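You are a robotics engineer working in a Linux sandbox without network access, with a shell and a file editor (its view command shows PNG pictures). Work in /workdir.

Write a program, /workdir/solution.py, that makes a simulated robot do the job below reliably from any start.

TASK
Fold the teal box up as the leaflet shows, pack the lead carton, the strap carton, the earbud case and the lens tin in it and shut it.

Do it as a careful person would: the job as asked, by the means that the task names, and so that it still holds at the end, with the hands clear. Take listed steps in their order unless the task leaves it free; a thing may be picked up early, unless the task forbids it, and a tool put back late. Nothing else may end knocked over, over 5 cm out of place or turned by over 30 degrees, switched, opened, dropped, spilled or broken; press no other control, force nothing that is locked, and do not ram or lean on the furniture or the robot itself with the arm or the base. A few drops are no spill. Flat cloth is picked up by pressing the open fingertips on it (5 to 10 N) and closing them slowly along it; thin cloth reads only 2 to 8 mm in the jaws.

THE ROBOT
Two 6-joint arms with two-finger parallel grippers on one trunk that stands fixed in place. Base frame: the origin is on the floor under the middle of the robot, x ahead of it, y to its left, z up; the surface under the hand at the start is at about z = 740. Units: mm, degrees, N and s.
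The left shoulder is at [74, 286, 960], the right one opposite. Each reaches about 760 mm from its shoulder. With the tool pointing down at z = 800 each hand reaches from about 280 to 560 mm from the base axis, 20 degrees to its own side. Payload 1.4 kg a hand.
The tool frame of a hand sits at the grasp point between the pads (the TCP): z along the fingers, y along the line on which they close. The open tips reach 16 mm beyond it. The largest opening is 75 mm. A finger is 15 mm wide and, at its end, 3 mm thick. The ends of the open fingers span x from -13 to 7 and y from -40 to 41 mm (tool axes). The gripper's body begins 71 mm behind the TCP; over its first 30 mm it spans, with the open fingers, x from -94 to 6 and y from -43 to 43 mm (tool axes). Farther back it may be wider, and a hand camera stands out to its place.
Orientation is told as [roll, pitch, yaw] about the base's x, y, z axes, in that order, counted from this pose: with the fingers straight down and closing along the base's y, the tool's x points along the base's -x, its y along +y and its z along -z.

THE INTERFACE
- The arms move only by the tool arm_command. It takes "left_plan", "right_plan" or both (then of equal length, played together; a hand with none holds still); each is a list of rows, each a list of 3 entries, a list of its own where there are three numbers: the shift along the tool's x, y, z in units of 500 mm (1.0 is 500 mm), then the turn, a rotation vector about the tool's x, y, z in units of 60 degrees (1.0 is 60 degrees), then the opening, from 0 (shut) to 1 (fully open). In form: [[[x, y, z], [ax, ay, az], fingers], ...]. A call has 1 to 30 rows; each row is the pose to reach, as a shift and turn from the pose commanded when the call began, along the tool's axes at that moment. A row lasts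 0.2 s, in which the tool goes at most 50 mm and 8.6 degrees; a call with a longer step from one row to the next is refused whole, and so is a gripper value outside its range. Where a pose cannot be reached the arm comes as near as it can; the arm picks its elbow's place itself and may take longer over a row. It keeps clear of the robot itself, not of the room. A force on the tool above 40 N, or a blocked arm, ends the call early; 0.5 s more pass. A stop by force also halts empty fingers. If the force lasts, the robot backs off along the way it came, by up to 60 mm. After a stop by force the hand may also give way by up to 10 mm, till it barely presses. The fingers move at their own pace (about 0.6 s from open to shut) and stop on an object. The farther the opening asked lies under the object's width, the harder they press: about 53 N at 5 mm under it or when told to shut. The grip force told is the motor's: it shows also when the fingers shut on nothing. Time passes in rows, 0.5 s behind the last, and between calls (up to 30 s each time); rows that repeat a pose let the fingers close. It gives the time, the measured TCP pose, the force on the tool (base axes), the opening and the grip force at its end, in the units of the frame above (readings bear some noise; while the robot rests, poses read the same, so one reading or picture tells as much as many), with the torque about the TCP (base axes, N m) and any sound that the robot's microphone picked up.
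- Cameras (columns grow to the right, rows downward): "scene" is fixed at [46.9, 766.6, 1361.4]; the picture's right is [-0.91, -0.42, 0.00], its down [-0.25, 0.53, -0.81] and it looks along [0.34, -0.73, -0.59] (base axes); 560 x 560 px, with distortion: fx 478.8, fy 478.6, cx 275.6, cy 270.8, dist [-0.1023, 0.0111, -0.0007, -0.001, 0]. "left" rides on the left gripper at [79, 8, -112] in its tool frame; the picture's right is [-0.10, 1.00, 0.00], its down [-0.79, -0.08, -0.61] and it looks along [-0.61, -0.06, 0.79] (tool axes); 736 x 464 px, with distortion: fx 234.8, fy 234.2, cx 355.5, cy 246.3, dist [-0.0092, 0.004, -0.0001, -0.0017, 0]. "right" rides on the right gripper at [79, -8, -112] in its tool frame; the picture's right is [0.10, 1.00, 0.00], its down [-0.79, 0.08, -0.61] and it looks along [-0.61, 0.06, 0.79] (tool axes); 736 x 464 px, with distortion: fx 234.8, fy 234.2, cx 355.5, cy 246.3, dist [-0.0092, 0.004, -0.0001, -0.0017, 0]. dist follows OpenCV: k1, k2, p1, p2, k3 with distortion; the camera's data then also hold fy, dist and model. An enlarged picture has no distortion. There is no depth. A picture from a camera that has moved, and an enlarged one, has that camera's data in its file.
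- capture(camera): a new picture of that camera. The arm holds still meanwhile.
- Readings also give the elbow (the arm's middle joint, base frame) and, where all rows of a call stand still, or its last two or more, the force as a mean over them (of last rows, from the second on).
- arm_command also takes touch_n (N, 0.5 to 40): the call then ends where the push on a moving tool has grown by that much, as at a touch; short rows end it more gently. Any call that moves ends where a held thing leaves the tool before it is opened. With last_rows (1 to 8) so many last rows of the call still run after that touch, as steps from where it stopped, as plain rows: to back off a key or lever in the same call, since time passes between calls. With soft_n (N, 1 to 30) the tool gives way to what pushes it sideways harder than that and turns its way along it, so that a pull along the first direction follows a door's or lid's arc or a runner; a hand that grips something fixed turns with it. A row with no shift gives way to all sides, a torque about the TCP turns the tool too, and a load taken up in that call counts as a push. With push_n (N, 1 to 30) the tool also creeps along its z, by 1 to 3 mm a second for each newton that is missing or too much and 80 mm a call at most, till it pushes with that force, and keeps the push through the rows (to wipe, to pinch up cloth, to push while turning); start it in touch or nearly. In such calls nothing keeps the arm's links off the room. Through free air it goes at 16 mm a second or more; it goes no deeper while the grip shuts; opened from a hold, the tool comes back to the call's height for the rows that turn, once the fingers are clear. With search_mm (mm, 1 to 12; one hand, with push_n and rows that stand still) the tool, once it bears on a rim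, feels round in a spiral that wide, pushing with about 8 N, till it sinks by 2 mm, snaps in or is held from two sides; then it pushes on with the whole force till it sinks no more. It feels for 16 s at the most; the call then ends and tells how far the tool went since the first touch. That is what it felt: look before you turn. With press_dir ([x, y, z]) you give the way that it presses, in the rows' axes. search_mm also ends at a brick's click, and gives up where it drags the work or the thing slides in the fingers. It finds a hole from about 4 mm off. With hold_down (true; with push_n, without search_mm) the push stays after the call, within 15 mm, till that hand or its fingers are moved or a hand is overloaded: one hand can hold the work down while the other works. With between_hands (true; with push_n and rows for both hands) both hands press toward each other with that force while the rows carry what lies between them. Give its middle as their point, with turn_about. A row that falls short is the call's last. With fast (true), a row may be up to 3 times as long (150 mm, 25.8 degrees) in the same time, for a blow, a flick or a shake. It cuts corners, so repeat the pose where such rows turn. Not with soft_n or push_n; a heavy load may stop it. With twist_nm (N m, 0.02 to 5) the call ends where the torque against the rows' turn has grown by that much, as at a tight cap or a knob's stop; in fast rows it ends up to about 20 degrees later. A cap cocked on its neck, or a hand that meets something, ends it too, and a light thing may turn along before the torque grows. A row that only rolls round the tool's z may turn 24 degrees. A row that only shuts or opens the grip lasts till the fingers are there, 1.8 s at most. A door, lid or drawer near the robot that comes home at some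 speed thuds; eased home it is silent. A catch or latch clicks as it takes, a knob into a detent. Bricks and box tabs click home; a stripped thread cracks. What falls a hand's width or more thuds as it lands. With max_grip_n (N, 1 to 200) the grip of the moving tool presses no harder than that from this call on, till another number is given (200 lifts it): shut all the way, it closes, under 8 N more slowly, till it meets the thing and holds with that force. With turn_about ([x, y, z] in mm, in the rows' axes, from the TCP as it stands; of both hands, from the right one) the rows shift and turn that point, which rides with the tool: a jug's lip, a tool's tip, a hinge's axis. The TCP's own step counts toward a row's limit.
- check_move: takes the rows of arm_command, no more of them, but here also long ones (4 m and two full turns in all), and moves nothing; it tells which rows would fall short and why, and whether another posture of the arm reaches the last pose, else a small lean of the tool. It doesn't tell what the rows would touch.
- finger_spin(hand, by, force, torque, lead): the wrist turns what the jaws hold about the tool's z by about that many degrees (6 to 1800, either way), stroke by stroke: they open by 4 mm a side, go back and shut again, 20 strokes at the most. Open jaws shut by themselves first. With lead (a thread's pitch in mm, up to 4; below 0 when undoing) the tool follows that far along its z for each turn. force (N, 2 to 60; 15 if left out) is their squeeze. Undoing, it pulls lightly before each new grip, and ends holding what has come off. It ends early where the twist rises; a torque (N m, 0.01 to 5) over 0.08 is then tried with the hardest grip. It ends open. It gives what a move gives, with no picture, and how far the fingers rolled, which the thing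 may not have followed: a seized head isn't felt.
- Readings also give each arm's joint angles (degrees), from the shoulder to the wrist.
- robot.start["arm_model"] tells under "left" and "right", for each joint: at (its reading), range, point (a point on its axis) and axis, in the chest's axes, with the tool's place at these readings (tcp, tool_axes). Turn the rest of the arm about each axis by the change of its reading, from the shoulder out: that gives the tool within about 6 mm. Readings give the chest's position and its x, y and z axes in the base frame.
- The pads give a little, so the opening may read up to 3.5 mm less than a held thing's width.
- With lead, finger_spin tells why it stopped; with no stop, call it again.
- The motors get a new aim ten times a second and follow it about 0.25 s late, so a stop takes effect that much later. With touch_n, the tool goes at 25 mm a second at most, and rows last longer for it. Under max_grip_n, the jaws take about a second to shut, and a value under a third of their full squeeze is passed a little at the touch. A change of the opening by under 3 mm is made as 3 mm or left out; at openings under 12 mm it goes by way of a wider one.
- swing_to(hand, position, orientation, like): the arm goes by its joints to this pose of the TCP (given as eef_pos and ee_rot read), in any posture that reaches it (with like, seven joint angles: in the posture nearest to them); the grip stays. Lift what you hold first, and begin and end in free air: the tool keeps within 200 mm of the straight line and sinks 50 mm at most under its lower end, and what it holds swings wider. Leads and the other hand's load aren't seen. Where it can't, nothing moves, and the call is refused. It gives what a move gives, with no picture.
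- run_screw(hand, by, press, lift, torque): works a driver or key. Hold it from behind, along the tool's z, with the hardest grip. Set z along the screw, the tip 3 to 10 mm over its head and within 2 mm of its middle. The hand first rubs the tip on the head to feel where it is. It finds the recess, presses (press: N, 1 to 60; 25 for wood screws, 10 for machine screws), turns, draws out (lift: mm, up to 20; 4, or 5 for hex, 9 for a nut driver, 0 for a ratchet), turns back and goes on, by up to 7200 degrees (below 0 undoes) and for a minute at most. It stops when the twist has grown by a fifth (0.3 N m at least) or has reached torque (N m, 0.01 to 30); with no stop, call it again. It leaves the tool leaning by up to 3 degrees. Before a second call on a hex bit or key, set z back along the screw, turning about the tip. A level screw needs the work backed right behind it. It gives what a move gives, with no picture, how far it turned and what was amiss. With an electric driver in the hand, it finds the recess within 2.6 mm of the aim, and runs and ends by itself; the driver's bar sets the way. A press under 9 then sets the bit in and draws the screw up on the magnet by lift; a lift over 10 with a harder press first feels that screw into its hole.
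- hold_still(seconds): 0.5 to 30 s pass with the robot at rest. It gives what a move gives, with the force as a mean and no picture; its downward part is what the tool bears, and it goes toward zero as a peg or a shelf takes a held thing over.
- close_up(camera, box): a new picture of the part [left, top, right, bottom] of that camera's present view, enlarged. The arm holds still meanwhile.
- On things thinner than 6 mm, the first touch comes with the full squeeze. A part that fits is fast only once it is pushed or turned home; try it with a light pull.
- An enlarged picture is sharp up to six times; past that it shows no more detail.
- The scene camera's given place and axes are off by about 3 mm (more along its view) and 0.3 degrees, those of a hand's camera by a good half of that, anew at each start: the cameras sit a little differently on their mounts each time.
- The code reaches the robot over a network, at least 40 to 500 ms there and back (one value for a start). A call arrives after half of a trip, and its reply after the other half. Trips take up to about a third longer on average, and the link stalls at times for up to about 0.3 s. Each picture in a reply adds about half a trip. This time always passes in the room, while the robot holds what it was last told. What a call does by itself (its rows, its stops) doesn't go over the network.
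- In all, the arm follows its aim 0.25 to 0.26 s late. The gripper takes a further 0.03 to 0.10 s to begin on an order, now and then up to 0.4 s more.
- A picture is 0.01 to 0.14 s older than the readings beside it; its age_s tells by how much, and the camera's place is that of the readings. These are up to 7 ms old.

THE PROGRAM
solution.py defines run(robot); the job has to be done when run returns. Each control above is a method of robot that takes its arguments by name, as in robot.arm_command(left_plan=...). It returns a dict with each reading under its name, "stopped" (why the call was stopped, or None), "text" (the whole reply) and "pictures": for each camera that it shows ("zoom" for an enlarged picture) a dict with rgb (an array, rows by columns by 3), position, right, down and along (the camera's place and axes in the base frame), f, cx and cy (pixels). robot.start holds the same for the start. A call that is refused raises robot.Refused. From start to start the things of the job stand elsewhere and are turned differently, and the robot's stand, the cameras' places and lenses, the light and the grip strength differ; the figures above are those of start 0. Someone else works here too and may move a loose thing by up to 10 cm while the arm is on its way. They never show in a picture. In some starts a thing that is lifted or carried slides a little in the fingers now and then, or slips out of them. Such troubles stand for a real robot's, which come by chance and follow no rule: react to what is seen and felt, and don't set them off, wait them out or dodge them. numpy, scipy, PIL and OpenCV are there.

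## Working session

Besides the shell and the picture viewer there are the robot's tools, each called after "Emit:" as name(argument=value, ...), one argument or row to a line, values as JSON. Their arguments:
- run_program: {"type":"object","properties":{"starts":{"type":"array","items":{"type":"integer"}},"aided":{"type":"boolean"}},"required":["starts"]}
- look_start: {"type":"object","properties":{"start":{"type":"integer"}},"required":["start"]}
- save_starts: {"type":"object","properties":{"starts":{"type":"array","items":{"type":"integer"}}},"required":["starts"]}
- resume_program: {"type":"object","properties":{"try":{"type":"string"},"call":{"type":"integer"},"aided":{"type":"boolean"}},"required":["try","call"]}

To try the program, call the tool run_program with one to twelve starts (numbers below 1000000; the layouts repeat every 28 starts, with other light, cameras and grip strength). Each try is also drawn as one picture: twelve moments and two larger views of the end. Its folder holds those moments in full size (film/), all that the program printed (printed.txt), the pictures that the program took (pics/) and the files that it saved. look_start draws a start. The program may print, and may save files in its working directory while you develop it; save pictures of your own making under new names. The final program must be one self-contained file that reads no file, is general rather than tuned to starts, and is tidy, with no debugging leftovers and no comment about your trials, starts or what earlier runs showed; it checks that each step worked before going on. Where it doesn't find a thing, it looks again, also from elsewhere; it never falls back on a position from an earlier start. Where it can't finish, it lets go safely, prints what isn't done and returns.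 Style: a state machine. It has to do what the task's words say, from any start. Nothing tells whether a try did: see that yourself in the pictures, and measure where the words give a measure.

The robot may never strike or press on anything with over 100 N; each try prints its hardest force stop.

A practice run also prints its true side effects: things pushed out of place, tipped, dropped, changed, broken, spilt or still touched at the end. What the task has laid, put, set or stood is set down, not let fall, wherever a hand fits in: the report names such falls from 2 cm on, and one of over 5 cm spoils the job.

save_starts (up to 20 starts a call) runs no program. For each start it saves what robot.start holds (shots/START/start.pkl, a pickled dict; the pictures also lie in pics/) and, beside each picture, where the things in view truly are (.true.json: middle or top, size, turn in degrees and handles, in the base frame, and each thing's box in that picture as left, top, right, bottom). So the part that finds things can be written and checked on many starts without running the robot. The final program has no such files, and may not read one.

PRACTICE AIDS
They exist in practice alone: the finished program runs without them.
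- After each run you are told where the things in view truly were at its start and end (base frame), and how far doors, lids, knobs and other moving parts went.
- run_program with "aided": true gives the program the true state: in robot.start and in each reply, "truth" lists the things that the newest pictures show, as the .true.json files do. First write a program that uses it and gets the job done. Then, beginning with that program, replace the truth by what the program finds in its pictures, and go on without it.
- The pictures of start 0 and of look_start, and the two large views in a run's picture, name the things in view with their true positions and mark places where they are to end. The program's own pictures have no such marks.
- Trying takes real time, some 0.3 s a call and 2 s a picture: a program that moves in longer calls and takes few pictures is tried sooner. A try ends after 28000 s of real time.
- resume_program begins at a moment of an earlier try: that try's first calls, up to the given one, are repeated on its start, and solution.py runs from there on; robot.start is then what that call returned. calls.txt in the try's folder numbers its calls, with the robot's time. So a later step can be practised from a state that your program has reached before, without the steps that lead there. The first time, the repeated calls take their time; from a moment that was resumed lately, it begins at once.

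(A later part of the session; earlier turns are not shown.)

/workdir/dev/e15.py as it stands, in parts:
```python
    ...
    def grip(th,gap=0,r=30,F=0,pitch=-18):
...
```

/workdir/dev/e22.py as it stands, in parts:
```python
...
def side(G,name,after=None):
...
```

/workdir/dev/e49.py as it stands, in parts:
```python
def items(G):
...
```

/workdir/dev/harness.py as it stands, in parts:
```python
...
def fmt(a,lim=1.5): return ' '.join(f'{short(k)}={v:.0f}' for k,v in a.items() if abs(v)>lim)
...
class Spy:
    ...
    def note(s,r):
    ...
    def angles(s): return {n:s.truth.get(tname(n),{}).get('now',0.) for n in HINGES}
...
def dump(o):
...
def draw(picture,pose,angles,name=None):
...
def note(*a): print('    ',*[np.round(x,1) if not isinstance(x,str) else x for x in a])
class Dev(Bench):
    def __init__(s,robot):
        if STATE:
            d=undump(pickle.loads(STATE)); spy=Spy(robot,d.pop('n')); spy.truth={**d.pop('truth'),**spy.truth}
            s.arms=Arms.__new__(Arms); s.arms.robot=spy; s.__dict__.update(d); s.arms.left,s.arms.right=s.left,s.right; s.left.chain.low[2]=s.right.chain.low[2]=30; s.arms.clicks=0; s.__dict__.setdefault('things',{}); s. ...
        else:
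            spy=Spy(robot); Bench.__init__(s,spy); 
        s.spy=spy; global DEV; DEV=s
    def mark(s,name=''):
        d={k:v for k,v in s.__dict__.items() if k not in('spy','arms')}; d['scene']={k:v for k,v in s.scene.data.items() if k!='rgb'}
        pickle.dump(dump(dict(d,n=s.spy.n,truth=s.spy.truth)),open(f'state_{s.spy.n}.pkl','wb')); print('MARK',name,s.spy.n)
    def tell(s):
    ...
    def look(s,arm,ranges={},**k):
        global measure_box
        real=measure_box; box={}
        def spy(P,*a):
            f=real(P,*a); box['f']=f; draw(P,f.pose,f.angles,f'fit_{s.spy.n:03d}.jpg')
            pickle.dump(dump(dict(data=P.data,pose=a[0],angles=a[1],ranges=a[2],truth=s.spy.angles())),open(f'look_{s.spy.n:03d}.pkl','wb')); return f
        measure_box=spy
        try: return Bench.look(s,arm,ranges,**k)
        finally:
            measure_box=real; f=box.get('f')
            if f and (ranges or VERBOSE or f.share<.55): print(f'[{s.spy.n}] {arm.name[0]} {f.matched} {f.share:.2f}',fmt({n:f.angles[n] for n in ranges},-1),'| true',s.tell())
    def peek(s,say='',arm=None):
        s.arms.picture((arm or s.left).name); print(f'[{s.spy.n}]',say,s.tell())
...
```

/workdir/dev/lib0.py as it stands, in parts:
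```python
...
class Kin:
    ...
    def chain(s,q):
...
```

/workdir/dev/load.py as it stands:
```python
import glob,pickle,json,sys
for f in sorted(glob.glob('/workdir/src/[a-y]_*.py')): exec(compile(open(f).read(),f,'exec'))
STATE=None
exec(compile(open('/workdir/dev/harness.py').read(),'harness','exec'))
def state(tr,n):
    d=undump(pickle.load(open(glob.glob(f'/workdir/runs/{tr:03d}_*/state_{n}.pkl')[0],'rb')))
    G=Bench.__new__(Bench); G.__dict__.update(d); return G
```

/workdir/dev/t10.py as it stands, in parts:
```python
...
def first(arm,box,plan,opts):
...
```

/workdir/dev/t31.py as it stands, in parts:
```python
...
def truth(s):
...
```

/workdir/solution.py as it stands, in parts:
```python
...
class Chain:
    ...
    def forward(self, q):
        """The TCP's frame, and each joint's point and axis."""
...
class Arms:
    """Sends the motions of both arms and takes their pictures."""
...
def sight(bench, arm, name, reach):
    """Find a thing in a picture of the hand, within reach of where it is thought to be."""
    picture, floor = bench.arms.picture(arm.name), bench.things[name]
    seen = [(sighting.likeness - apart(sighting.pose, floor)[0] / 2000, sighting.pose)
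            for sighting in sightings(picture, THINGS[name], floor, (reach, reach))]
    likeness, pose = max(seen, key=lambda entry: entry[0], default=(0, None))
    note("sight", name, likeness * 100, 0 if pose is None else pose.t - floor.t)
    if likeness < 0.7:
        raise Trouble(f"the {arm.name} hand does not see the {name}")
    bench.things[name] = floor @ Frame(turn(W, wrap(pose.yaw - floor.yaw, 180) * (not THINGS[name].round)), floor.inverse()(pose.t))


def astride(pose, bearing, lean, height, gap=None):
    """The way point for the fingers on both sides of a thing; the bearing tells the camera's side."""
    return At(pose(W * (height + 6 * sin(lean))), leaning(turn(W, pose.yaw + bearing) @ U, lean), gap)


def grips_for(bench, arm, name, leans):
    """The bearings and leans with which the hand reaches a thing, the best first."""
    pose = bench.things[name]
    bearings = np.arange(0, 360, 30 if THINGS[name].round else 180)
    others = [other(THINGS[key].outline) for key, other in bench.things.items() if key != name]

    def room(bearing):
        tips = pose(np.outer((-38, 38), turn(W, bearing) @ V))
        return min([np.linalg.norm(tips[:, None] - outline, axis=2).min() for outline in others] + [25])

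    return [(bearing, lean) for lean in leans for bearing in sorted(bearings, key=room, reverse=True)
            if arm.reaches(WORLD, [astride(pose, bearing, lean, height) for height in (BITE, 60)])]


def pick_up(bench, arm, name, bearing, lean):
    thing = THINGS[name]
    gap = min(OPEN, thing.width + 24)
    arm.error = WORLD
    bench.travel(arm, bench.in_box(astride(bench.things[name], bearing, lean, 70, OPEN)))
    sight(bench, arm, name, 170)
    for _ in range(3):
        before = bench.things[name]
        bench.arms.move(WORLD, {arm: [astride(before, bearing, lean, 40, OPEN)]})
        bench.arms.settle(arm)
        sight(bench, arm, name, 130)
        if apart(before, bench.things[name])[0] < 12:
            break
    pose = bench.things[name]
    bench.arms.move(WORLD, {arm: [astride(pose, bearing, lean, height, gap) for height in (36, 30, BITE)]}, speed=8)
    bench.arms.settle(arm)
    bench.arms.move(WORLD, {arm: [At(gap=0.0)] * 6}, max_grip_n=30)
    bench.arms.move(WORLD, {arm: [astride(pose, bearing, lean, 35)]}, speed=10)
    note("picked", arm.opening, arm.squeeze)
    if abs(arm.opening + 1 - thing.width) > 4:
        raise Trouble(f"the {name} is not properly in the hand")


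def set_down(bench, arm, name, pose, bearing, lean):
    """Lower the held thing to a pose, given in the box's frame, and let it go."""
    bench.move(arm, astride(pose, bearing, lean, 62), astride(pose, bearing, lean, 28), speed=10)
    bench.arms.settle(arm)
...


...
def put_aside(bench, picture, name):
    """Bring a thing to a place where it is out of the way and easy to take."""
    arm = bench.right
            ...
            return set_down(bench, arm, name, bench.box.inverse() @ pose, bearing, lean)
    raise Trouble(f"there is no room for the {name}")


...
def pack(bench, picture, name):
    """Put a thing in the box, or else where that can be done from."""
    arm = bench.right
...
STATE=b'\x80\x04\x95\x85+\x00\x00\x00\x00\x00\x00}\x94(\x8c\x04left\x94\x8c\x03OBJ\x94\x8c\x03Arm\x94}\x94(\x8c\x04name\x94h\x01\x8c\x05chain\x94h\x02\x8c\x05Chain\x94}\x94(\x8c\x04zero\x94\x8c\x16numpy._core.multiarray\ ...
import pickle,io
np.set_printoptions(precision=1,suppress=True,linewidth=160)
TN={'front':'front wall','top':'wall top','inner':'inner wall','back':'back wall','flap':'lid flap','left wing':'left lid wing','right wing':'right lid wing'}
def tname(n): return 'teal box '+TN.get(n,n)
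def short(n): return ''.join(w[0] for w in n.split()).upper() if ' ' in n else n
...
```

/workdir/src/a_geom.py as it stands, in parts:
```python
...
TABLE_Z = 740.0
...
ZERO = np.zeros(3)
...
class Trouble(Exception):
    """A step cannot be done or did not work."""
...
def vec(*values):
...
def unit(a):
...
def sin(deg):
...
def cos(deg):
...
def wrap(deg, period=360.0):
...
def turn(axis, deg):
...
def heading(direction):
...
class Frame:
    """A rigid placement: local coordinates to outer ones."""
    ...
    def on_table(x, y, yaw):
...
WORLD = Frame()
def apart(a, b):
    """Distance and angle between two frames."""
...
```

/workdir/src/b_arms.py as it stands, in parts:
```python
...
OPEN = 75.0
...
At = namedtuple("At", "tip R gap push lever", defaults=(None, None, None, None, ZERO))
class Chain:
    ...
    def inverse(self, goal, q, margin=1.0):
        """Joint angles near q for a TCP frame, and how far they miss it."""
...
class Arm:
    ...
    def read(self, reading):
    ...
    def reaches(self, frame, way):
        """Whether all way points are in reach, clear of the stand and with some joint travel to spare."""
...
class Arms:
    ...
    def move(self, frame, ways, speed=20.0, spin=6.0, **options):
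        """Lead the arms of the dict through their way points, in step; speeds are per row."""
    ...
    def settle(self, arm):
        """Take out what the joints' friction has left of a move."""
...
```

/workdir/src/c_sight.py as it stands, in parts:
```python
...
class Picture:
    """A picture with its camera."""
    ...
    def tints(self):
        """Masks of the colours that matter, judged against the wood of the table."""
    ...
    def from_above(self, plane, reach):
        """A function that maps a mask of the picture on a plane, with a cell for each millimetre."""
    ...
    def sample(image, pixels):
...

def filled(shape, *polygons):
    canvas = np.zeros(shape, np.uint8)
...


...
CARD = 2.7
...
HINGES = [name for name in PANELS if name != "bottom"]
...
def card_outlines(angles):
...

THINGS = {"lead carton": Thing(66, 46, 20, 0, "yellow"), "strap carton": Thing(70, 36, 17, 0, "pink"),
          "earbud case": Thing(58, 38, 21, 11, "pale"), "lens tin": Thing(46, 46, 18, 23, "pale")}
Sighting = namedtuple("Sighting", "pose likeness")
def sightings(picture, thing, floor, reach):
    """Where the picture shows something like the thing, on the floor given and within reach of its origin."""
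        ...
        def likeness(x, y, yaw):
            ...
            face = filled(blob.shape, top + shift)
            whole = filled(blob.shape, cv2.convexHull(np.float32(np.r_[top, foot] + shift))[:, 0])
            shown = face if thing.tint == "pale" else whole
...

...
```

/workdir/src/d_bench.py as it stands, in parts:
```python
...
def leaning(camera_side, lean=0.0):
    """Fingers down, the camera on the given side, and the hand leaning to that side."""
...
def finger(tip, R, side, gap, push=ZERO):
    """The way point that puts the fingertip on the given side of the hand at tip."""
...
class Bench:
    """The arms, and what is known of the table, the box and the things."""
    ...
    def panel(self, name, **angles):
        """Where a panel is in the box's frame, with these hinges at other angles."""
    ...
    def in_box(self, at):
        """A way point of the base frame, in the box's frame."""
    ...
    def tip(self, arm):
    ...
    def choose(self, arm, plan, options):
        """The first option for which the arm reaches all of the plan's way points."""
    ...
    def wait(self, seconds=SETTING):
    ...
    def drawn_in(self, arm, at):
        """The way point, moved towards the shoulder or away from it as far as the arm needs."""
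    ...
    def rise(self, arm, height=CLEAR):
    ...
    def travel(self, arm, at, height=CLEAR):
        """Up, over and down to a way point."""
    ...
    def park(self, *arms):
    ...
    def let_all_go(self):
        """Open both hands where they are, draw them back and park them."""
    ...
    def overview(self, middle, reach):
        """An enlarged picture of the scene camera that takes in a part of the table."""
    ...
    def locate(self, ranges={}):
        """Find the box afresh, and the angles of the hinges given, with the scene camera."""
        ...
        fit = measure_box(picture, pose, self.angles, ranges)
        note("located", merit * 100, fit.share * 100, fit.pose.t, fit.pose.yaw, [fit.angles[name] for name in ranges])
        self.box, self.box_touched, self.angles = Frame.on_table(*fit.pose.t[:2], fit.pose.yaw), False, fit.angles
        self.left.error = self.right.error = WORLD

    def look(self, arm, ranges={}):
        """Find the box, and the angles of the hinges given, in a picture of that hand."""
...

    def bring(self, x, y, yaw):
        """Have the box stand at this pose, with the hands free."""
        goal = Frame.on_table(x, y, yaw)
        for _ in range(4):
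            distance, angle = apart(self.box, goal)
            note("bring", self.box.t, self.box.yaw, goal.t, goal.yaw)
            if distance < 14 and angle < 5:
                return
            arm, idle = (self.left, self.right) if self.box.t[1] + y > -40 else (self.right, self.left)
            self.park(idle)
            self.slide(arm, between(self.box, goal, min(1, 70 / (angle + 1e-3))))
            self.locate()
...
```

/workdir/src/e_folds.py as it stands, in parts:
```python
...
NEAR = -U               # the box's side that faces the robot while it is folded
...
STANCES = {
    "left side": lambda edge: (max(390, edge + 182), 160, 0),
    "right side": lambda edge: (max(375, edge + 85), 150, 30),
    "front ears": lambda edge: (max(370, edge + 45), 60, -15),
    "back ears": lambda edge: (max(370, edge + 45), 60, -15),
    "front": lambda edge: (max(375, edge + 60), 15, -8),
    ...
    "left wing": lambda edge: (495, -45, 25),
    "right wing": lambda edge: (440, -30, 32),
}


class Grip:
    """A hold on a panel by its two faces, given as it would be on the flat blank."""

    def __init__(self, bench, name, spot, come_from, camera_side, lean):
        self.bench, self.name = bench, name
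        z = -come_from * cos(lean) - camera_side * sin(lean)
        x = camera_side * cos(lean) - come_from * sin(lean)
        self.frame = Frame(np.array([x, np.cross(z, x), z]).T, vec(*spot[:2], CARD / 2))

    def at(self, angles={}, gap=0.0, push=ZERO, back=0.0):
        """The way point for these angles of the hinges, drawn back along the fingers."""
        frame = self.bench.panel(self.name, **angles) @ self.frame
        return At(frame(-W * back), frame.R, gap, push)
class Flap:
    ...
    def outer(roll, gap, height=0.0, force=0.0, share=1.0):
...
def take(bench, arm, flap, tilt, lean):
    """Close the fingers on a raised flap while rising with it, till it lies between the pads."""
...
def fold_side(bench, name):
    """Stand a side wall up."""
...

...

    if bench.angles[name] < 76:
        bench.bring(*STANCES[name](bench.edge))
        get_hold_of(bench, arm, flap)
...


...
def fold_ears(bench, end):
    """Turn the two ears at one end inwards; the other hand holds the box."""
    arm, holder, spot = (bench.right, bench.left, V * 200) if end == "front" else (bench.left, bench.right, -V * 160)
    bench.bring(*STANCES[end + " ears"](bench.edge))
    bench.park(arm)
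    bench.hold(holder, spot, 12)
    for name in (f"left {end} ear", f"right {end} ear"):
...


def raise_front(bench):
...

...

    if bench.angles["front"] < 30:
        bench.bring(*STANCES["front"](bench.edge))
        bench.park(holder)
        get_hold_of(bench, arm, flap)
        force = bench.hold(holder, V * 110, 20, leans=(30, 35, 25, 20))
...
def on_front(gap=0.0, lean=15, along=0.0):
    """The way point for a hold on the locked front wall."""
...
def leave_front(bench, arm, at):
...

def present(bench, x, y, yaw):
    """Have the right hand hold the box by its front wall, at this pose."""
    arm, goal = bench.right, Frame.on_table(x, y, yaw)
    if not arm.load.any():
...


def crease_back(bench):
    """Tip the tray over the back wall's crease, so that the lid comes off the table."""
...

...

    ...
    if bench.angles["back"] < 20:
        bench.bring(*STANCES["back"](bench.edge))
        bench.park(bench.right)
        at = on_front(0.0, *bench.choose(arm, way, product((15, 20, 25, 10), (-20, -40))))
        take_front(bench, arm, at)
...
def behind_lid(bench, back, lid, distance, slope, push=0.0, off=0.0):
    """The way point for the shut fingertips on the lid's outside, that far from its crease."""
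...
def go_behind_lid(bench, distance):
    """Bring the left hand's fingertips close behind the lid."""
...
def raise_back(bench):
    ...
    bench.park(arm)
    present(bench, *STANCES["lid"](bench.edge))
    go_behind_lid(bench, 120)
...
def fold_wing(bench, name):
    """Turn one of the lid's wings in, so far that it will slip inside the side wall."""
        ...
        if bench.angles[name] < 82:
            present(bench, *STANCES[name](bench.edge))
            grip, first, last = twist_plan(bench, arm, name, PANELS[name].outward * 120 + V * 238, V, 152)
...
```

View /workdir/tmp/a.png

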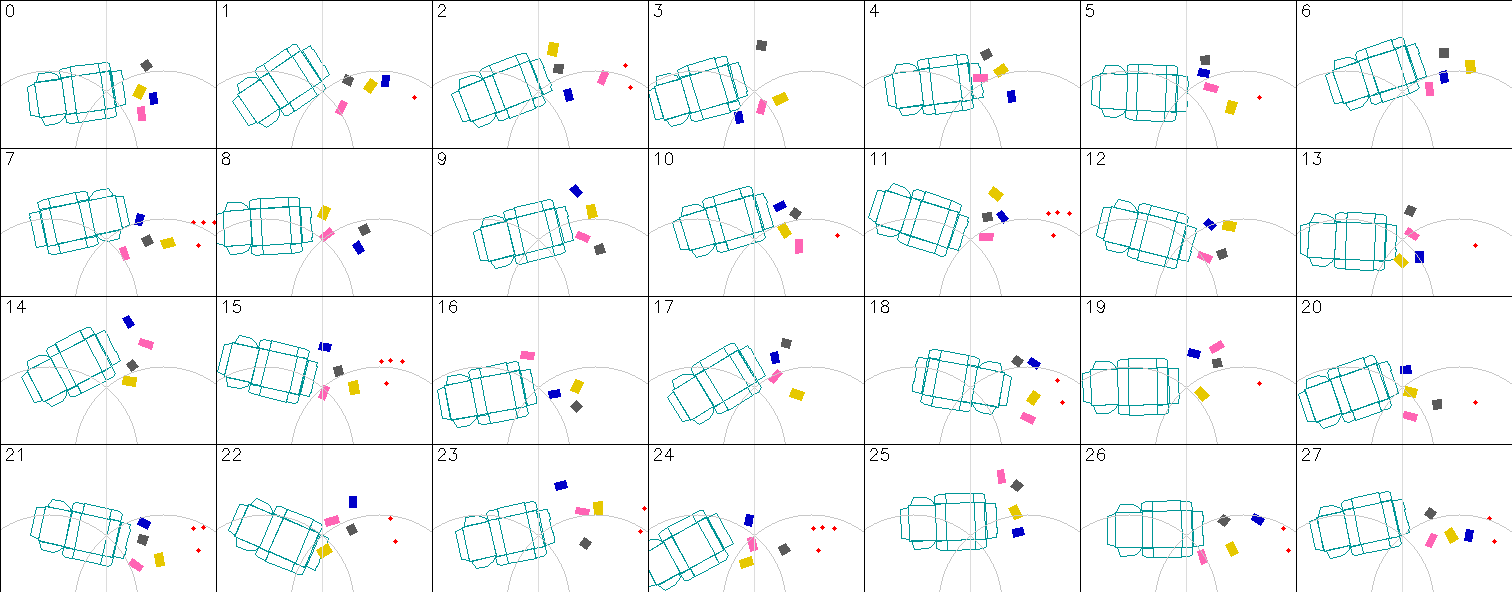

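```bash
cd /workdir && cp src/f_things.py tmp/src_old/f_things2.py && cat > src/f_things.py <<'EOF'


# ------------------------------------------------------------------ packing

TABLE = Frame.on_table(500, -140, 0)      # the part of the table that the right hand works on
TABLE_REACH = (340, 380)
PLACES = {"lead carton": (42, -26), "strap carton": (-42, -29), "earbud case": (-42, 28), "lens tin": (42, 33)}
BITE = 3.0                                # height of the fingertips over a thing's foot
VIEWPOINTS = ((380, -260, 240), (440, -80, 240), (330, -420, 240))


def recognise(picture, names, floor, reach):
    """Poses for those of the named things that the picture shows."""
    seen = sorted(((sighting.likeness, name, sighting.pose) for name in names
                   for sighting in sightings(picture, THINGS[name], floor, reach)), key=lambda entry: -entry[0])
    found = {}
    for likeness, name, pose in seen:
        if likeness > 0.75 and name not in found and all(apart(pose, other)[0] > 25 for other in found.values()):
            found[name] = pose
    note("seen", *[f"{name[:4]} {likeness:.2f}" for likeness, name, _ in seen if likeness > 0.6])
    return found


def survey(bench):
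    """Find the things on the table with the scene camera; returns the picture."""
    picture = bench.overview(TABLE.t, (260, 280, 60))
    bench.things = recognise(picture, [name for name in THINGS if name not in bench.packed], TABLE, TABLE_REACH)
    return picture


def search(bench, name):
    """Look for a thing with the right hand's camera, from several places."""
    arm = bench.right
    for x, y, height in VIEWPOINTS:
        at = At(vec(x, y, TABLE_Z + height), leaning(arm.chain.points[0] - vec(x, y, 0), 15), OPEN)
        bench.travel(arm, bench.drawn_in(arm, bench.in_box(at)))
        found = recognise(bench.arms.picture(arm.name), set(THINGS) - bench.packed, TABLE, TABLE_REACH)
        bench.things = {**found, **bench.things}
        if name in found:
            return
    raise Trouble(f"the {name} is nowhere to be seen")


def sight(bench, arm, name, reach):
    """Find a thing in a picture of the hand, within reach of where it is thought to be."""
    picture, floor = bench.arms.picture(arm.name), bench.things[name]
    seen = [(sighting.likeness - apart(sighting.pose, floor)[0] / 2000, sighting.pose)
            for sighting in sightings(picture, THINGS[name], floor, (reach, reach))]
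    likeness, pose = max(seen, key=lambda entry: entry[0], default=(0, None))
    note("sight", name, likeness * 100, 0 if pose is None else pose.t - floor.t)
    if likeness < 0.7:
        raise Trouble(f"the {arm.name} hand does not see the {name}")
    twisted = 0.0 if THINGS[name].round else wrap(pose.yaw - floor.yaw, 180)
    bench.things[name] = Frame(turn(W, twisted) @ floor.R, pose.t)


def astride(pose, bearing, lean, height, gap=None):
    """The way point for the fingers on both sides of a thing; the bearing tells the camera's side."""
    return At(pose(W * (height + 6 * sin(abs(lean)))), leaning(turn(W, pose.yaw + bearing) @ U, lean), gap)


def grips_for(bench, arm, name, leans):
    """The bearings and leans with which the hand reaches a thing, the best first."""
    pose = bench.things[name]
    bearings = np.arange(0, 360, 30 if THINGS[name].round else 180)
    others = [other(THINGS[key].outline) for key, other in bench.things.items() if key != name]

    def room(bearing):
        tips = pose(np.outer((-38, 38), turn(W, bearing) @ V))
        return min([-depth_in(outline, tip) for outline in others for tip in tips] + [14])

    return [(bearing, lean) for bearing, lean in sorted(product(bearings, leans), key=lambda grip: (-room(grip[0]), leans.index(grip[1])))
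            if arm.reaches(WORLD, [astride(pose, bearing, lean, height) for height in (BITE, 60)])]


def pick_up(bench, arm, name, bearing, lean):
    thing = THINGS[name]
    gap = min(OPEN, thing.width + 22)
    arm.error = WORLD
    bench.travel(arm, bench.in_box(astride(bench.things[name], bearing, lean, 70, OPEN)))
    sight(bench, arm, name, 170)
    for _ in range(3):
        before = bench.things[name]
        bench.arms.move(WORLD, {arm: [astride(before, bearing, lean, 40, OPEN)]})
        bench.arms.settle(arm)
        sight(bench, arm, name, 150)
        if apart(before, bench.things[name])[0] < 12:
            break
    pose = bench.things[name]
    bench.arms.move(WORLD, {arm: [astride(pose, bearing, lean, height, gap) for height in (36, 30, BITE)]}, speed=8)
    bench.arms.settle(arm)
    bench.arms.move(WORLD, {arm: [At(gap=0.0)] * 6}, max_grip_n=30)
    note("picked", arm.opening, arm.squeeze)
    if abs(arm.opening + 1 - thing.width) > 4:
        raise Trouble(f"the {name} is not properly in the hand")
    bench.arms.move(WORLD, {arm: [astride(pose, bearing, lean, 35)]}, speed=10)


def set_down(bench, arm, name, pose, bearing, lean):
    """Lower the held thing to a pose, given in the box's frame, and let it go."""
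    bench.move(arm, astride(pose, bearing, lean, max(bench.tip(arm)[2] - 8, 28)), astride(pose, bearing, lean, 28), speed=10)
    bench.arms.settle(arm)
    bench.move(arm, astride(pose, bearing, lean, BITE), speed=6)
    bench.move(arm, *[At(gap=THINGS[name].width + 9.0)] * 3, max_grip_n=200)
    bench.move(arm, astride(pose, bearing, lean, 70), speed=12)
    bench.things[name] = bench.box @ pose


def work_area(bench):
    """Points around all of the table that the box still needs."""
    flat, now = np.concatenate(card_outlines(dict.fromkeys(HINGES, 0.0))), np.concatenate(card_outlines(bench.angles))
    tray = card_outlines(bench.angles)[0]
    return np.concatenate([bench.box(now)] + [stance(bench, name)(flat if name in BLANK_STANCES else tray) for name in STANCES])


def free_table(bench, picture, name):
    """A map of the table with a cell for each millimetre: 1 where nothing lies but the named thing."""
    shift = vec(*TABLE_REACH, 0) - TABLE.t
    free = np.uint8(picture.from_above(TABLE, TABLE_REACH)(picture.tints()["wood"]))
    free = cv2.morphologyEx(free, cv2.MORPH_CLOSE, np.ones((4, 4)))
    for key, pose in bench.things.items():
        top = pose(THINGS[key].outline * 1.3 + W * THINGS[key].height)
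        behind = top + (top - picture.camera.t) * THINGS[key].height / (picture.camera.t - top)[:, 2:]
        free[filled(free.shape, hull_of(np.r_[top, behind] + shift))] = 1
    for key, pose in bench.things.items():
        if key != name:
            free[filled(free.shape, hull_of(pose(THINGS[key].outline * 1.1) + shift))] = 0
    return free


def read_map(table, points):
    cells = (np.asarray(points) - TABLE.t)[..., :2] + TABLE_REACH
    return Picture.sample(table, cells)


def put_aside(bench, picture, name):
    """Bring a thing to a place where it is out of the way and easy to take."""
    arm, thing, area = bench.right, THINGS[name], work_area(bench)
    grips = grips_for(bench, arm, name, (10, 0, 20, 28, -10, -20))
    if not grips:
        return rake(bench, picture, name)
    bearing, lean = grips[0]
    free = cv2.erode(free_table(bench, picture, name), np.ones((thing.width + 44, thing.length + 20)))
    spots = [vec(x, y, TABLE_Z) for x in np.arange(290, 580, 10) for y in np.arange(-150, -500, -10)]
    spots = [spot for spot in spots if read_map(free, [spot])[0] and depth_in(area, spot) < -ELBOW_ROOM - 8]
    for spot in sorted(spots, key=lambda spot: spot[0] - spot[1]):
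        pose = Frame(turn(W, 180 - bearing), spot)
        if arm.reaches(WORLD, [astride(pose, bearing, own, height) for own in (lean, 14) for height in (BITE, 70)]):
            pick_up(bench, arm, name, bearing, lean)
            bench.arms.move(WORLD, {arm: [astride(pose, bearing, lean, 38)]}, speed=25)
            return set_down(bench, arm, name, bench.box.inverse() @ pose, bearing, lean)
    raise Trouble(f"there is no room for the {name}")


def rake(bench, picture, name):
    """Draw a thing towards the arm over free table, with the fingertips on its top."""
    arm, start, height = bench.right, bench.things[name].t, THINGS[name].height
    shoulder = arm.chain.points[0] * (1, 1, 0) + W * TABLE_Z
    outward = unit(start - shoulder)
    room = cv2.distanceTransform(free_table(bench, picture, name), cv2.DIST_L2, 3)
    needed = min(read_map(room, [start])[0] - 3, 44)

    def merit(pull):
        radius, end_room = np.linalg.norm(start + pull - shoulder), read_map(room, [start + pull])[0]
        return -max(radius, 450) + 3 * min(end_room, 60) - 0.1 * np.linalg.norm(pull)

    pulls = [turn(W, bearing) @ outward * length for bearing in range(70, 291, 10) for length in range(30, 300, 15)]
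    pull = max((pull for pull in pulls if read_map(room, start + np.outer(np.linspace(0, 1, 30), pull)).min() > needed),
               key=merit, default=None)
    if pull is None or merit(pull) < merit(ZERO) + 20:
        others = {apart(pose, Frame(t=start - outward * 60))[0]: key for key, pose in bench.things.items() if key != name}
        if not others or not grips_for(bench, arm, others[min(others)], (10, 0, 20, 28, -10, -20)):
            raise Trouble(f"the {name} cannot be drawn into reach")
        return put_aside(bench, picture, others[min(others)])

    def way(slope, spot):
        R = leaning(-outward, 0) @ turn(V, slope - 90)
        top = spot + W * (height + 6 * cos(slope))
        return [At(top - outward * 50 + W * 60, R, 20.0), At(top - outward * 15 + W * 25, R), At(top, R), At(top + pull, R)]

    arm.error = WORLD
    slope = bench.choose(arm, lambda slope: list(map(bench.in_box, way(slope, start))), (70, 60, 50, 42, 34, 26, 20))
    note("rake", name, slope, pull)
    bench.travel(arm, bench.in_box(way(slope, start)[0]))
    sight(bench, arm, name, 170)
    bench.arms.move(WORLD, {arm: way(slope, bench.things[name].t)[1:2]})
    sight(bench, arm, name, 150)
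    _, over, on, end = way(slope, bench.things[name].t)
    bench.arms.move(WORLD, {arm: [over._replace(tip=on.tip + W * 12), on, At(push=-W * 6), end, At(push=ZERO)]}, speed=8)
    bench.rise(arm, 80)


def clear_way(bench):
    """Take the things off the part of the table that the box needs."""
    for _ in range(10):
        picture, area = survey(bench), work_area(bench)
        in_the_way = [name for name, pose in bench.things.items() if depth_in(area, pose.t) > -ELBOW_ROOM]
        if not in_the_way:
            return
        put_aside(bench, picture, min(in_the_way, key=lambda name: np.linalg.norm(bench.things[name].t - bench.right.chain.points[0])))
    raise Trouble("the things do not get out of the box's way")


def place_for(name, bearing):
    return Frame(turn(W, heading(NEAR) - bearing), (*PLACES[name], CARD))


def take_stock(bench):
    """See which things lie in the box, with the right hand's camera."""
    arm = bench.right
    bench.travel(arm, bench.drawn_in(arm, At(vec(0, 0, 100), leaning(NEAR, 5), OPEN)), 100)
    bench.look(arm)
    floor = arm.error @ bench.box @ Frame(t=W * CARD)
    found = recognise(bench.arms.picture(arm.name), THINGS, floor, (125, 110))
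    bench.packed = {name for name, pose in found.items() if (np.abs(floor.inverse()(pose.t)) < (85, 65, 1)).all()}


def pack_one(bench, name):
    """Put a thing in the box, or else where that can be done from."""
    arm, picture = bench.right, survey(bench)
    if name not in bench.things:
        search(bench, name)
    for bearing, lean in grips_for(bench, arm, name, (8, 14, 20, 0)):
        place = place_for(name, bearing)
        if arm.reaches(bench.box, [astride(place, bearing, lean, height) for height in (BITE, 80)]):
            pick_up(bench, arm, name, bearing, lean)
            bench.travel(arm, astride(place, bearing, lean, 74), 74)
            bench.look(arm)
            set_down(bench, arm, name, place, bearing, lean)
            return take_stock(bench)
    put_aside(bench, picture, name)


def pack(bench):
    stand_tray(bench)
    take_stock(bench)
    for _ in range(12):
        missing = [name for name in THINGS if name not in bench.packed]
        if not missing:
            return
        pack_one(bench, missing[0])
    raise Trouble("not all things are in the box")
EOF
cat > src/g_shut.py <<'EOF'


# ----------------------------------------------------------------- shutting

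POKING = turn(U, 62) @ leaning(NEAR, 15)      # the right hand, pointing at the front wall from outside
OUTLOOK = At(vec(0, -135, 100), POKING, 0.0, ZERO)
READY = 65.0                                  # the lid's angle at which its flap is pushed in over the front wall
SPREAD = 72.0


def saddle(bench, lid, push, brace=0.0, off=2.0):
    """The way point for the open left hand, with one fingertip on the lid and one behind the back wall."""
    frame = bench.panel("lid", back=90, lid=lid)
    top = frame(V * (129.7 + 50))
    slope = np.degrees(np.arcsin((79 + off - top[1]) / SPREAD))
    at = finger(top, turn(U, slope - 90) @ leaning(NEAR, 30), -V, SPREAD, frame.R[:, 2] * push - V * brace)
    return at._replace(lever=at.lever * (push - brace) / (push + brace))


def on_flap(bench, lid, flap, push=0.0, off=0.0):
    """The way point for the right hand's shut fingertips on the outside of the flap."""
    return At(bench.panel("flap", back=88, lid=lid, flap=flap)(vec(0, 272.6 + 28, -2 - off)), POKING, 0.0, V * push)


def swing_lid_over(bench):
    """The left hand brings the lid over the box, while the right one keeps the box from sliding."""
    arm, stop = bench.left, bench.right
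    go_behind_lid(bench, 66)
    bench.travel(stop, OUTLOOK)
    bench.look(stop)
    bench.move(stop, At(vec(0, -100, 44)))
    bench.arms.settle(stop)
    bench.move(stop, At(vec(0, -81, 44)), speed=4)
    back, lid = bench.angles["back"], bench.angles["lid"]
    way, counter = [], []
    for b, l, distance, slope, push in ((0, 0, 66, 22, 0), (60, 14, 60, 25, 1.5), (75, 18, 55, 28, 2.5), (90, 25, 52, 32, 2.5)):
        b, l = max(b, back), max(l, lid)
        at = behind_lid(bench, b, l, distance, slope, push)
        way.append(at._replace(push=at.push - W * 0.2 * push))
        counter.append(At(push=V * push * sin(b + l)))
    bench.arms.move(bench.box, {arm: way, stop: counter}, speed=6)
    at = saddle(bench, max(25, lid), 2.5, off=16)
    bench.move(arm, *[finger(at.tip + at.lever, at.R, -V, SPREAD * share, at.push) for share in (0.25, 0.5, 0.75, 1)], speed=5)
    stops = [(max(l, lid), *rest) for l, *rest in ((40, 2.5, 0, 12), (52, 2.2, 0, 7), (57, 1.8, 0.5, 2))]
    bench.arms.move(bench.box, {arm: [saddle(bench, *stop) for stop in stops],
                                stop: [At(push=V * push * cos(l)) for l, push, *_ in stops]}, speed=4)
    bench.move(stop, At(vec(0, -125, 50), push=ZERO), OUTLOOK)
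    bench.box_touched = True
    bench.angles.update(back=88, lid=READY)
    return stops[-1][0]


def set_lid(bench, told):
    """Raise or lower the lid till its flap hangs just over the front wall; returns the angle told for that."""
    for _ in range(4):
        bench.look(bench.right, {"lid": (45, 86), "flap": (30, 76)})
        miss = READY - bench.angles["lid"]
        if abs(miss) < 3:
            return told
        told += 0.9 * miss
        bench.move(bench.left, saddle(bench, told, 1.8, 0.5), speed=3)
        bench.angles["lid"], bench.box_touched = READY, True
    raise Trouble("the lid does not come to the right height")


def tuck_flap(bench, told):
    """Push the flap in over the front wall while the lid comes down; returns whether it is inside."""
    arm, holder = bench.right, bench.left
    lid, flap = bench.angles["lid"], bench.angles["flap"]
    stops = ((lid, flap, 0), (lid + 0.5, 72, 1.5), (lid + 1, 88, 3), (68, 104, 4.5), (73, 104, 4.5), (78, 102, 4.5))
    bench.move(arm, on_flap(bench, lid, flap, off=10))
    bench.arms.settle(arm)
    bench.arms.move(bench.box, {
        holder: [saddle(bench, l + told - lid, 1.8 + 0.3 * max(l - 68, 0), 0.5 + 0.7 * push) for l, _, push in stops],
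        arm: [on_flap(bench, *stop) for stop in stops]}, speed=3)
    bench.arms.move(bench.box, {holder: [saddle(bench, 80 + told - lid, 4, 1)],
                                arm: [At(bench.tip(arm) + vec(0, -30, 25), push=ZERO)]}, speed=6)
    bench.move(arm, OUTLOOK)
    bench.box_touched = True
    bench.angles.update(lid=80, flap=80)
    bench.look(arm, {"lid": (66, 98), "flap": (30, 100)})
    return bench.angles["flap"] > 72 and bench.angles["lid"] > 77


def shut(bench):
    arm = bench.left
    stand_tray(bench)
    told = swing_lid_over(bench)
    for _ in range(4):
        told = set_lid(bench, told)
        if tuck_flap(bench, told):
            break
        bench.move(arm, saddle(bench, told, 1.8, 0.5), speed=3)
        bench.angles.update(lid=READY, flap=55)
    else:
        raise Trouble("the flap does not go in")
    bench.move(arm, saddle(bench, 85 + told - READY, 8, 1), saddle(bench, 90 + told - READY, 14, 1), speed=4)
    bench.wait()
    bench.move(arm, At(push=ZERO), At(bench.tip(arm) + vec(0, 40, 50)))
    bench.rise(arm, 200)
    bench.angles.update(back=88, lid=93, flap=84)
    bench.box_touched = True
    bench.wait(3)
    bench.look(bench.right, {"lid": (70, 100)})
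    bench.locate({"lid": (60, 100)})
    if bench.angles["lid"] < 87:
        raise Trouble("the lid does not stay shut")
EOF
cat > src/h_job.py <<'EOF'


# -------------------------------------------------------- the state machine

def look_round(bench):
    bench.locate()
    table = bench.scene.from_above(Frame.on_table(500, 150, 0), (400, 350))
    covered = table(bench.scene.tints()["wood"] | (bench.scene.teal > 0.25)).mean(0)
    bench.edge = 100 + np.argmax(covered > 0.35)
    note("edge", bench.edge)


def ear_ranges(*names):
    return {name + " ear": (-40, 130) for name in names}


# What a state does, the hinges that may stand anyhow after trouble in it, and the state that follows.
State = namedtuple("State", "action doubts then")
LID = {"back": (10, 90), "lid": (-10, 100)}
STATES = {
    "find the box": State(look_round, {}, "fold the near side wall"),
    "fold the near side wall": State(lambda bench: fold_side(bench, "left side"),
                                     {"left side": (0, 120), **ear_ranges("left front", "left back")}, "fold the far side wall"),
    "fold the far side wall": State(lambda bench: fold_side(bench, "right side"),
                                    {"right side": (0, 120), **ear_ranges("right front", "right back")}, "turn the front ears in"),
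    "turn the front ears in": State(lambda bench: fold_ears(bench, "front"),
                                    ear_ranges("left front", "right front"), "turn the back ears in"),
    "turn the back ears in": State(lambda bench: fold_ears(bench, "back"),
                                   ear_ranges("left back", "right back"), "fold the front wall"),
    "fold the front wall": State(raise_front, {"front": (0, 90), "inner": (-10, 70)}, "lock the front wall"),
    "lock the front wall": State(lock_front, {"front": (30, 94), "inner": (0, 140)}, "crease the back wall"),
    "crease the back wall": State(crease_back, {"back": (0, 60)}, "raise the back wall"),
    "raise the back wall": State(raise_back, LID, "fold the near wing"),
    "fold the near wing": State(lambda bench: fold_wing(bench, "left wing"), {**LID, "left wing": (0, 120)}, "fold the far wing"),
    "fold the far wing": State(lambda bench: fold_wing(bench, "right wing"), {**LID, "right wing": (0, 120)}, "fold the flap"),
    "fold the flap": State(fold_flap, {**LID, "flap": (0, 90)}, "pack the things"),
    "pack the things": State(pack, {}, "shut the lid"),
    "shut the lid": State(shut, {**LID, "flap": (10, 90)}, None),
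}
TRIES = 5


def carry_out(bench, state):
    """Go from state to state. After trouble, let go, look again and repeat the state."""
    failures = 0
    while state:
        try:
            if failures:
                bench.locate(STATES[state].doubts)
            STATES[state].action(bench)
            state, failures = STATES[state].then, 0
        except Trouble as trouble:
            print(f"Trouble in '{state}': {trouble}.")
            bench.let_all_go()
            failures += 1
            if failures == TRIES:
                names = list(STATES)
                print("Not done: " + ", ".join(names[names.index(state):]) + ".")
                return
    print("The box is folded, packed and shut.")


def run(robot):
    carry_out(Bench(robot), "find the box")
EOF
python3 - <<'EOF'
import re
p='/workdir/src/e_folds.py'; s=open(p).read()
s=s.replace('''    "right wing": lambda edge: (440, -30, 32),
}
''','''    "right wing": lambda edge: (440, -30, 32),
}
BLANK_STANCES = list(STANCES)[:5]       # in these the front wall still lies on the table
ELBOW_ROOM = 70.0                       # kept free between the box and the middle of a thing


def stance(bench, name):
    return Frame.on_table(*STANCES[name](bench.edge))


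def set_up(bench, name):
    """Make room, and slide the box to where a step needs it."""
    bench.locate()
    clear_way(bench)
    bench.bring(stance(bench, name))
''')
s=s.replace('bench.bring(*STANCES[name](bench.edge))','set_up(bench, name)')
s=s.replace('''    bench.bring(*STANCES[end + " ears"](bench.edge))
    bench.park(arm)
''','''    set_up(bench, end + " ears")
''')
s=s.replace('''        bench.bring(*STANCES["front"](bench.edge))
        bench.park(holder)
''','''        set_up(bench, "front")
''')
s=s.replace('''        bench.bring(*STANCES["front"](bench.edge))
        bench.park(arm)
''','''        set_up(bench, "front")
''')
s=s.replace('''        bench.bring(*STANCES["back"](bench.edge))
        bench.park(bench.right)
''','''        set_up(bench, "back")
''')
s=s.replace('''def present(bench, x, y, yaw):
    """Have the right hand hold the box by its front wall, at this pose."""
    arm, goal = bench.right, Frame.on_table(x, y, yaw)''','''def present(bench, name):
    """Have the right hand hold the box by its front wall, where a step needs it."""
    arm, goal = bench.right, stance(bench, name)''')
s=s.replace('present(bench, *STANCES["lid"](bench.edge))','present(bench, "lid")').replace('present(bench, *STANCES[name](bench.edge))','present(bench, name)')
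s=s.replace('''def crease_back(bench):''','''def stand_tray(bench):
    """Have the box stand where it is packed and shut, with the hands free."""
    bench.locate()
    distance, angle = apart(bench.box, stance(bench, "lid"))
    if distance > 22 or angle > 7:
        present(bench, "lid")
        leave_front(bench, bench.right, on_front())
        bench.locate()


def crease_back(bench):''')
if not s.startswith('\n\n'): s='\n\n'+s
open(p,'w').write(s)
p='/workdir/src/d_bench.py'; s=open(p).read()
s=s.replace('''    def bring(self, x, y, yaw):
        """Have the box stand at this pose, with the hands free."""
        goal = Frame.on_table(x, y, yaw)
''','''    def bring(self, goal):
        """Have the box stand at this pose, with the hands free."""
''').replace('''            arm, idle = (self.left, self.right) if self.box.t[1] + y > -40 else (self.right, self.left)
            self.park(idle)
''','''            arm = self.left if self.box.t[1] + goal.t[1] > -40 else self.right
''')
if not s.startswith('\n\n'): s='\n\n'+s
open(p,'w').write(s)
p='/workdir/src/c_sight.py'; s=open(p).read()
s=s.replace('''def filled(shape, *polygons):''','''def hull_of(points):
    return cv2.convexHull(np.float32(points)[:, :2].copy())[:, 0]


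def depth_in(points, point):
    """How far a point lies within the hull of the points, seen from above; below 0 outside of it."""
    return cv2.pointPolygonTest(hull_of(points), (float(point[0]), float(point[1])), True)


def filled(shape, *polygons):''').replace('cv2.convexHull(np.float32(np.r_[top, foot] + shift))[:, 0]','hull_of(np.r_[top, foot] + shift)')
open(p,'w').write(s)
EOF
head -c 100 src/b_arms.py src/c_sight.py; tail -c 60 src/d_bench.py src/e_folds.py | cat -A | tail -8; grep -n "STANCES" src/*.py
```

```text
==> src/b_arms.py <==
# -------------------------------------------------------------------- arms

JOINTS = [0, 1, 3, 4, 5
==> src/c_sight.py <==
# ----------------------------------------------------------------- pictures

class Picture:
    """==> src/d_bench.py <==$
       raise Trouble("the box does not slide to its place")$
$
==> src/e_folds.py <==$
 45:$
        raise Trouble("the lid's flap is not creased")$
src/e_folds.py:8:STANCES = {
src/e_folds.py:19:BLANK_STANCES = list(STANCES)[:5]       # in these the front wall still lies on the table
src/e_folds.py:24:    return Frame.on_table(*STANCES[name](bench.edge))
src/f_things.py:113:    return np.concatenate([bench.box(now)] + [stance(bench, name)(flat if name in BLANK_STANCES else tray) for name in STANCES])
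```

```bash
cd /workdir && cat > dev/mk.py <<'EOF'
import sys,glob
st=None
if len(sys.argv)>2:
    st=open(glob.glob(f'runs/{int(sys.argv[2]):03d}_*/state_{sys.argv[3]}.pkl')[0],'rb').read()
src='\n\n\n'.join(open(f).read().strip('\n') for f in sorted(glob.glob('src/[a-y]_*.py')))+f'\nSTATE={st!r}\n'+open('dev/harness.py').read()+open(f'dev/{sys.argv[1]}.py').read()
open('solution.py','w').write(src)
EOF
python3 - <<'EOF'
p='/workdir/dev/harness.py'; s=open(p).read()
s=s.replace("s.arms.clicks=0; s.__dict__.setdefault('things',{});","s.arms.clicks=d.get('clicks',0); s.__dict__.setdefault('things',{}); s.__dict__.setdefault('packed',set()); s.__dict__.setdefault('edge',195);")
s=s.replace("dict(d,n=s.spy.n,truth=s.spy.truth)","dict(d,n=s.spy.n,truth=s.spy.truth,clicks=s.arms.clicks,state=name)")
s=s.replace("print('MARK',name,s.spy.n)","print(f'== {name} [{s.spy.n}] t={getattr(s.spy,\"last\",{}).get(\"clock\",0):.0f}')")
s=s.replace("    def peek(s,","""    def locate(s,ranges={}):
        global measure_box
        real=measure_box; box={}
        def spy(P,*a):
            f=real(P,*a); box['f']=f; draw(P,f.pose,f.angles,f'fit_{s.spy.n:03d}.jpg')
            pickle.dump(dump(dict(data=P.data,pose=a[0],angles=a[1],ranges=a[2],truth=s.spy.angles())),open(f'look_{s.spy.n:03d}.pkl','wb')); return f
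        measure_box=spy
        try: return Bench.locate(s,ranges)
        finally:
            measure_box=real; f=box.get('f')
            if f and s.spy.truth:
                T=s.spy.pose(); e=(s.box.t-T.t)[:2]; ey=wrap(s.box.yaw-T.yaw); wrong={k:v-s.angles[k] for k,v in s.spy.seen().items()}
                print(f'[{s.spy.n}] S {f.share:.2f}',s.box.t[:2].astype(int),round(s.box.yaw),'err',e.round(),round(ey),fmt({n:f.angles[n] for n in ranges},-1),'| off',fmt(wrong,7))
    def peek(s,""")
s=s.replace("""print(f'[{s.spy.n}] {arm.name[0]} {f.matched} {f.share:.2f}',fmt({n:f.angles[n] for n in ranges},-1),'| true',s.tell())""",
"""print(f'[{s.spy.n}] {arm.name[0]} {f.matched} {f.share:.2f}',fmt({n:f.angles[n] for n in ranges},-1),'| true',fmt({k:v for k,v in s.spy.seen().items() if k in ranges},-1) if f.share>=.55 else s.tell())""")
s+='''def full(robot,first='find the box',last=None):
    G=Dev(robot)
    if STATE: first=first or G.state
    def wrap_(name,st):
        def act(b): b.mark(name); st.action(b)
        return st._replace(action=act,then=None if name==last else st.then)
    for k in STATES: STATES[k]=wrap_(k,STATES[k])
    carry_out(G,first); G.mark('end'); return G
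'''
open(p,'w').write(s)
p='/workdir/src/d_bench.py'; s=open(p).read()
s=s.replace('''        note("located", merit * 100, fit.share * 100, fit.pose.t, fit.pose.yaw, [fit.angles[name] for name in ranges])\n''','').replace('''            note("bring", self.box.t, self.box.yaw, goal.t, goal.yaw)\n''','')
open(p,'w').write(s)
EOF
echo "def run(robot): full(robot)" > dev/full.py
cat > dev/dry.py <<'EOF'
"""kinematic dry run: the arms go where they aim, things follow; python3 dev/dry.py start..."""
import os,sys
starts=[int(a) for a in sys.argv[1:] if a.isdigit()]; QUIET='-q' in sys.argv
__name__='x'; exec(open('/workdir/dev/t31.py').read())
if QUIET:
    def note(*a): pass
rows=[0]
def call(self,control,**a):
    rows[0]+=max([len(v)*.2+.7 for k,v in a.items() if k.endswith('_plan')]+[a.get('seconds',0)])
    for arm in (self.left,self.right):
        arm.joints=arm.aim; arm.tcp=arm.chain.forward(arm.aim)[0]; arm.opening=max(arm.gap,2.0); arm.force=-arm.load[:3]
    self.clicks+=1
    return {'stopped':None,'text':''}
Arms.call=call; Arms.picture=lambda s,*a:None
Bench.check_grip=staticmethod(lambda *a:None)
Bench.look=lambda s,*a,**k:setattr(s,'box_touched',False)
Bench.locate=lambda s,*a,**k:s.park(s.left,s.right)
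def survey(b):
    b.park(b.left,b.right); b.things={k:v for k,v in b.things.items() if k not in b.packed}; return b.scene
def sight(*a): pass
_pick=pick_up
def pick_up(b,arm,name,bearing,lean):
    LOG.append(f'{name[:4]}{lean}')
    try: _pick(b,arm,name,bearing,lean)
    except Trouble as t:
        if 'properly' not in str(t): raise
        b.arms.move(WORLD,{arm:[astride(b.things[name],bearing,lean,35)]})
def take_stock(b):
    b.travel(b.right, b.drawn_in(b.right, At(vec(0, 0, 100), leaning(NEAR, 5), OPEN)), 100)
    b.packed={k for k,p in b.things.items() if (np.abs(b.box.inverse()(p.t))<(85,65,9)).all()}|b.packed
_rake=rake; _note=note
def rake(b,p,name):
    global note
    got=[]; note=lambda *a:got.append(a)
    try: _rake(b,p,name)
    finally: note=_note
    for a in got:
        if a[0]=='rake' and a[1]==name: b.things[name]=Frame(t=a[3])@b.things[name]; LOG.append(f'RAKE-{name[:4]}{a[2]}{a[3][:2].round()}')
def free_table(b,picture,name):
    shift=vec(*TABLE_REACH,0)-TABLE.t; free=FREE.copy()
    for o in card_outlines(b.angles): free[filled(free.shape,(b.box(o)+shift)[:,:2])]=0
    for key,pose in b.things.items():
        if key!=name: free[filled(free.shape,hull_of(pose(THINGS[key].outline*1.1)+shift))]=0
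    return free
_free=open('/workdir/src/f_things.py').read(); _g=dict(globals()); exec(_free,_g)
_tuck=tuck_flap
def tuck_flap(b,t): _tuck(b,t); return True
ims=[]
for s in starts:
    class Fake: start=pickle.load(open(f'/workdir/shots/{s}/start.pkl','rb')); Refused=KeyError
    T=truth(s); G=Bench(Fake); b=T['teal box']; G.box=Frame.on_table(*b['centre'][:2],b['yaw']); rows[0]=0; LOG=[]
    G.things={n:Frame.on_table(*T[n]['centre'][:2],T[n]['yaw']) for n in THINGS}
    FREE=_g['free_table'](G,G.scene,None); shift=vec(*TABLE_REACH,0)-TABLE.t
    for pose in G.things.values(): cv2.circle(FREE,tuple((pose.t+shift)[:2].astype(int)),46,1,-1)
    FREE|=cv2.dilate(np.uint8(G.scene.from_above(TABLE,TABLE_REACH)(G.scene.teal>.25)),np.ones((15,15)))
    FREE|=np.uint8(G.scene.from_above(TABLE,TABLE_REACH)(cv2.dilate(np.uint8(G.scene.tints()['robot']),np.ones((9,9)))))&np.uint8(np.arange(FREE.shape[0])[:,None]-shift[1]>-300)
    state='find the box'
    try:
        while state:
            if state=='find the box' or not QUIET: pass
            STATES[state].action(G)
            if state=='find the box': FREE[:,:max(0,int(G.edge+shift[0]))]=0
            if state=='fold the near side wall': keep=dict(G.things)
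            if not QUIET: print('==',state,round(rows[0]))
            state=STATES[state].then
        print(s,'ok edge',G.edge,round(rows[0]),*LOG)
    except Trouble as t:
        import traceback; print(s,'edge',G.edge,'FAIL',state,t,[f'{f.name}' for f in traceback.extract_tb(t.__traceback__)][1:-1],*LOG)
EOF
time python3 dev/dry.py 26
```

```text
     edge 191
== find the box 5
     picked 2.0 0.1
     picked 2.0 0.1
     picked 2.0 0.1
     squeeze 36 0 -8.0 0.0 [-0. -0. 23.]
     side 135 15 24
     taken 15.6 2.0 0.0 [-0. -0.  4.]
== fold the near side wall 166
     squeeze 36 0 -8.0 0.0 [-0. -0. 23.]
     side 135 15 8
     taken 17.2 2.0 0.0 [-0. -0.  4.]
== fold the far side wall 248
     left front ear -20 95.9
     left front ear 56.1 150.0
     right front ear -20 150.0
== turn the front ears in 374
     left back ear -20 150.0
     right back ear -20 150.0
== turn the back ears in 455
     squeeze 36 0 -8.0 0.1 [-0. -0. 23.]
     front 110 8
     taken 17.4 2.0 0.1 [-0. -0.  4.]
== fold the front wall 546
     pinched 2.0
     press [-65.  -73.4  15. ] [-0. -0. 30.] 13.0 9
     press [-65.  -73.4  15. ] [-0. -0. 30.] 13.0 9
     press [-65.  -73.4  15. ] [-0. -0. 30.] 13.0 9
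     press [-65.  -73.4  15. ] [-0. -0. 30.] 13.0 9
     press [-65.  -73.4  15. ] [-0. -0. 30.] 13.0 9
== lock the front wall 572
== crease the back wall 607
== raise the back wall 652
     left wing 30.0 152.0
== fold the near wing 686
     right wing 0.0 152.0
== fold the far wing 720
== fold the flap 759
     picked 2.0 0.1
     picked 2.0 0.1
     picked 2.0 0.1
     picked 2.0 0.1
== pack the things 898
== shut the lid 962
26 ok edge 191 962 lead10 stra10 lens10 lead8 stra8 earb8 lens14
real	0m5.721s
user	0m5.628s
sys	0m0.172s
```

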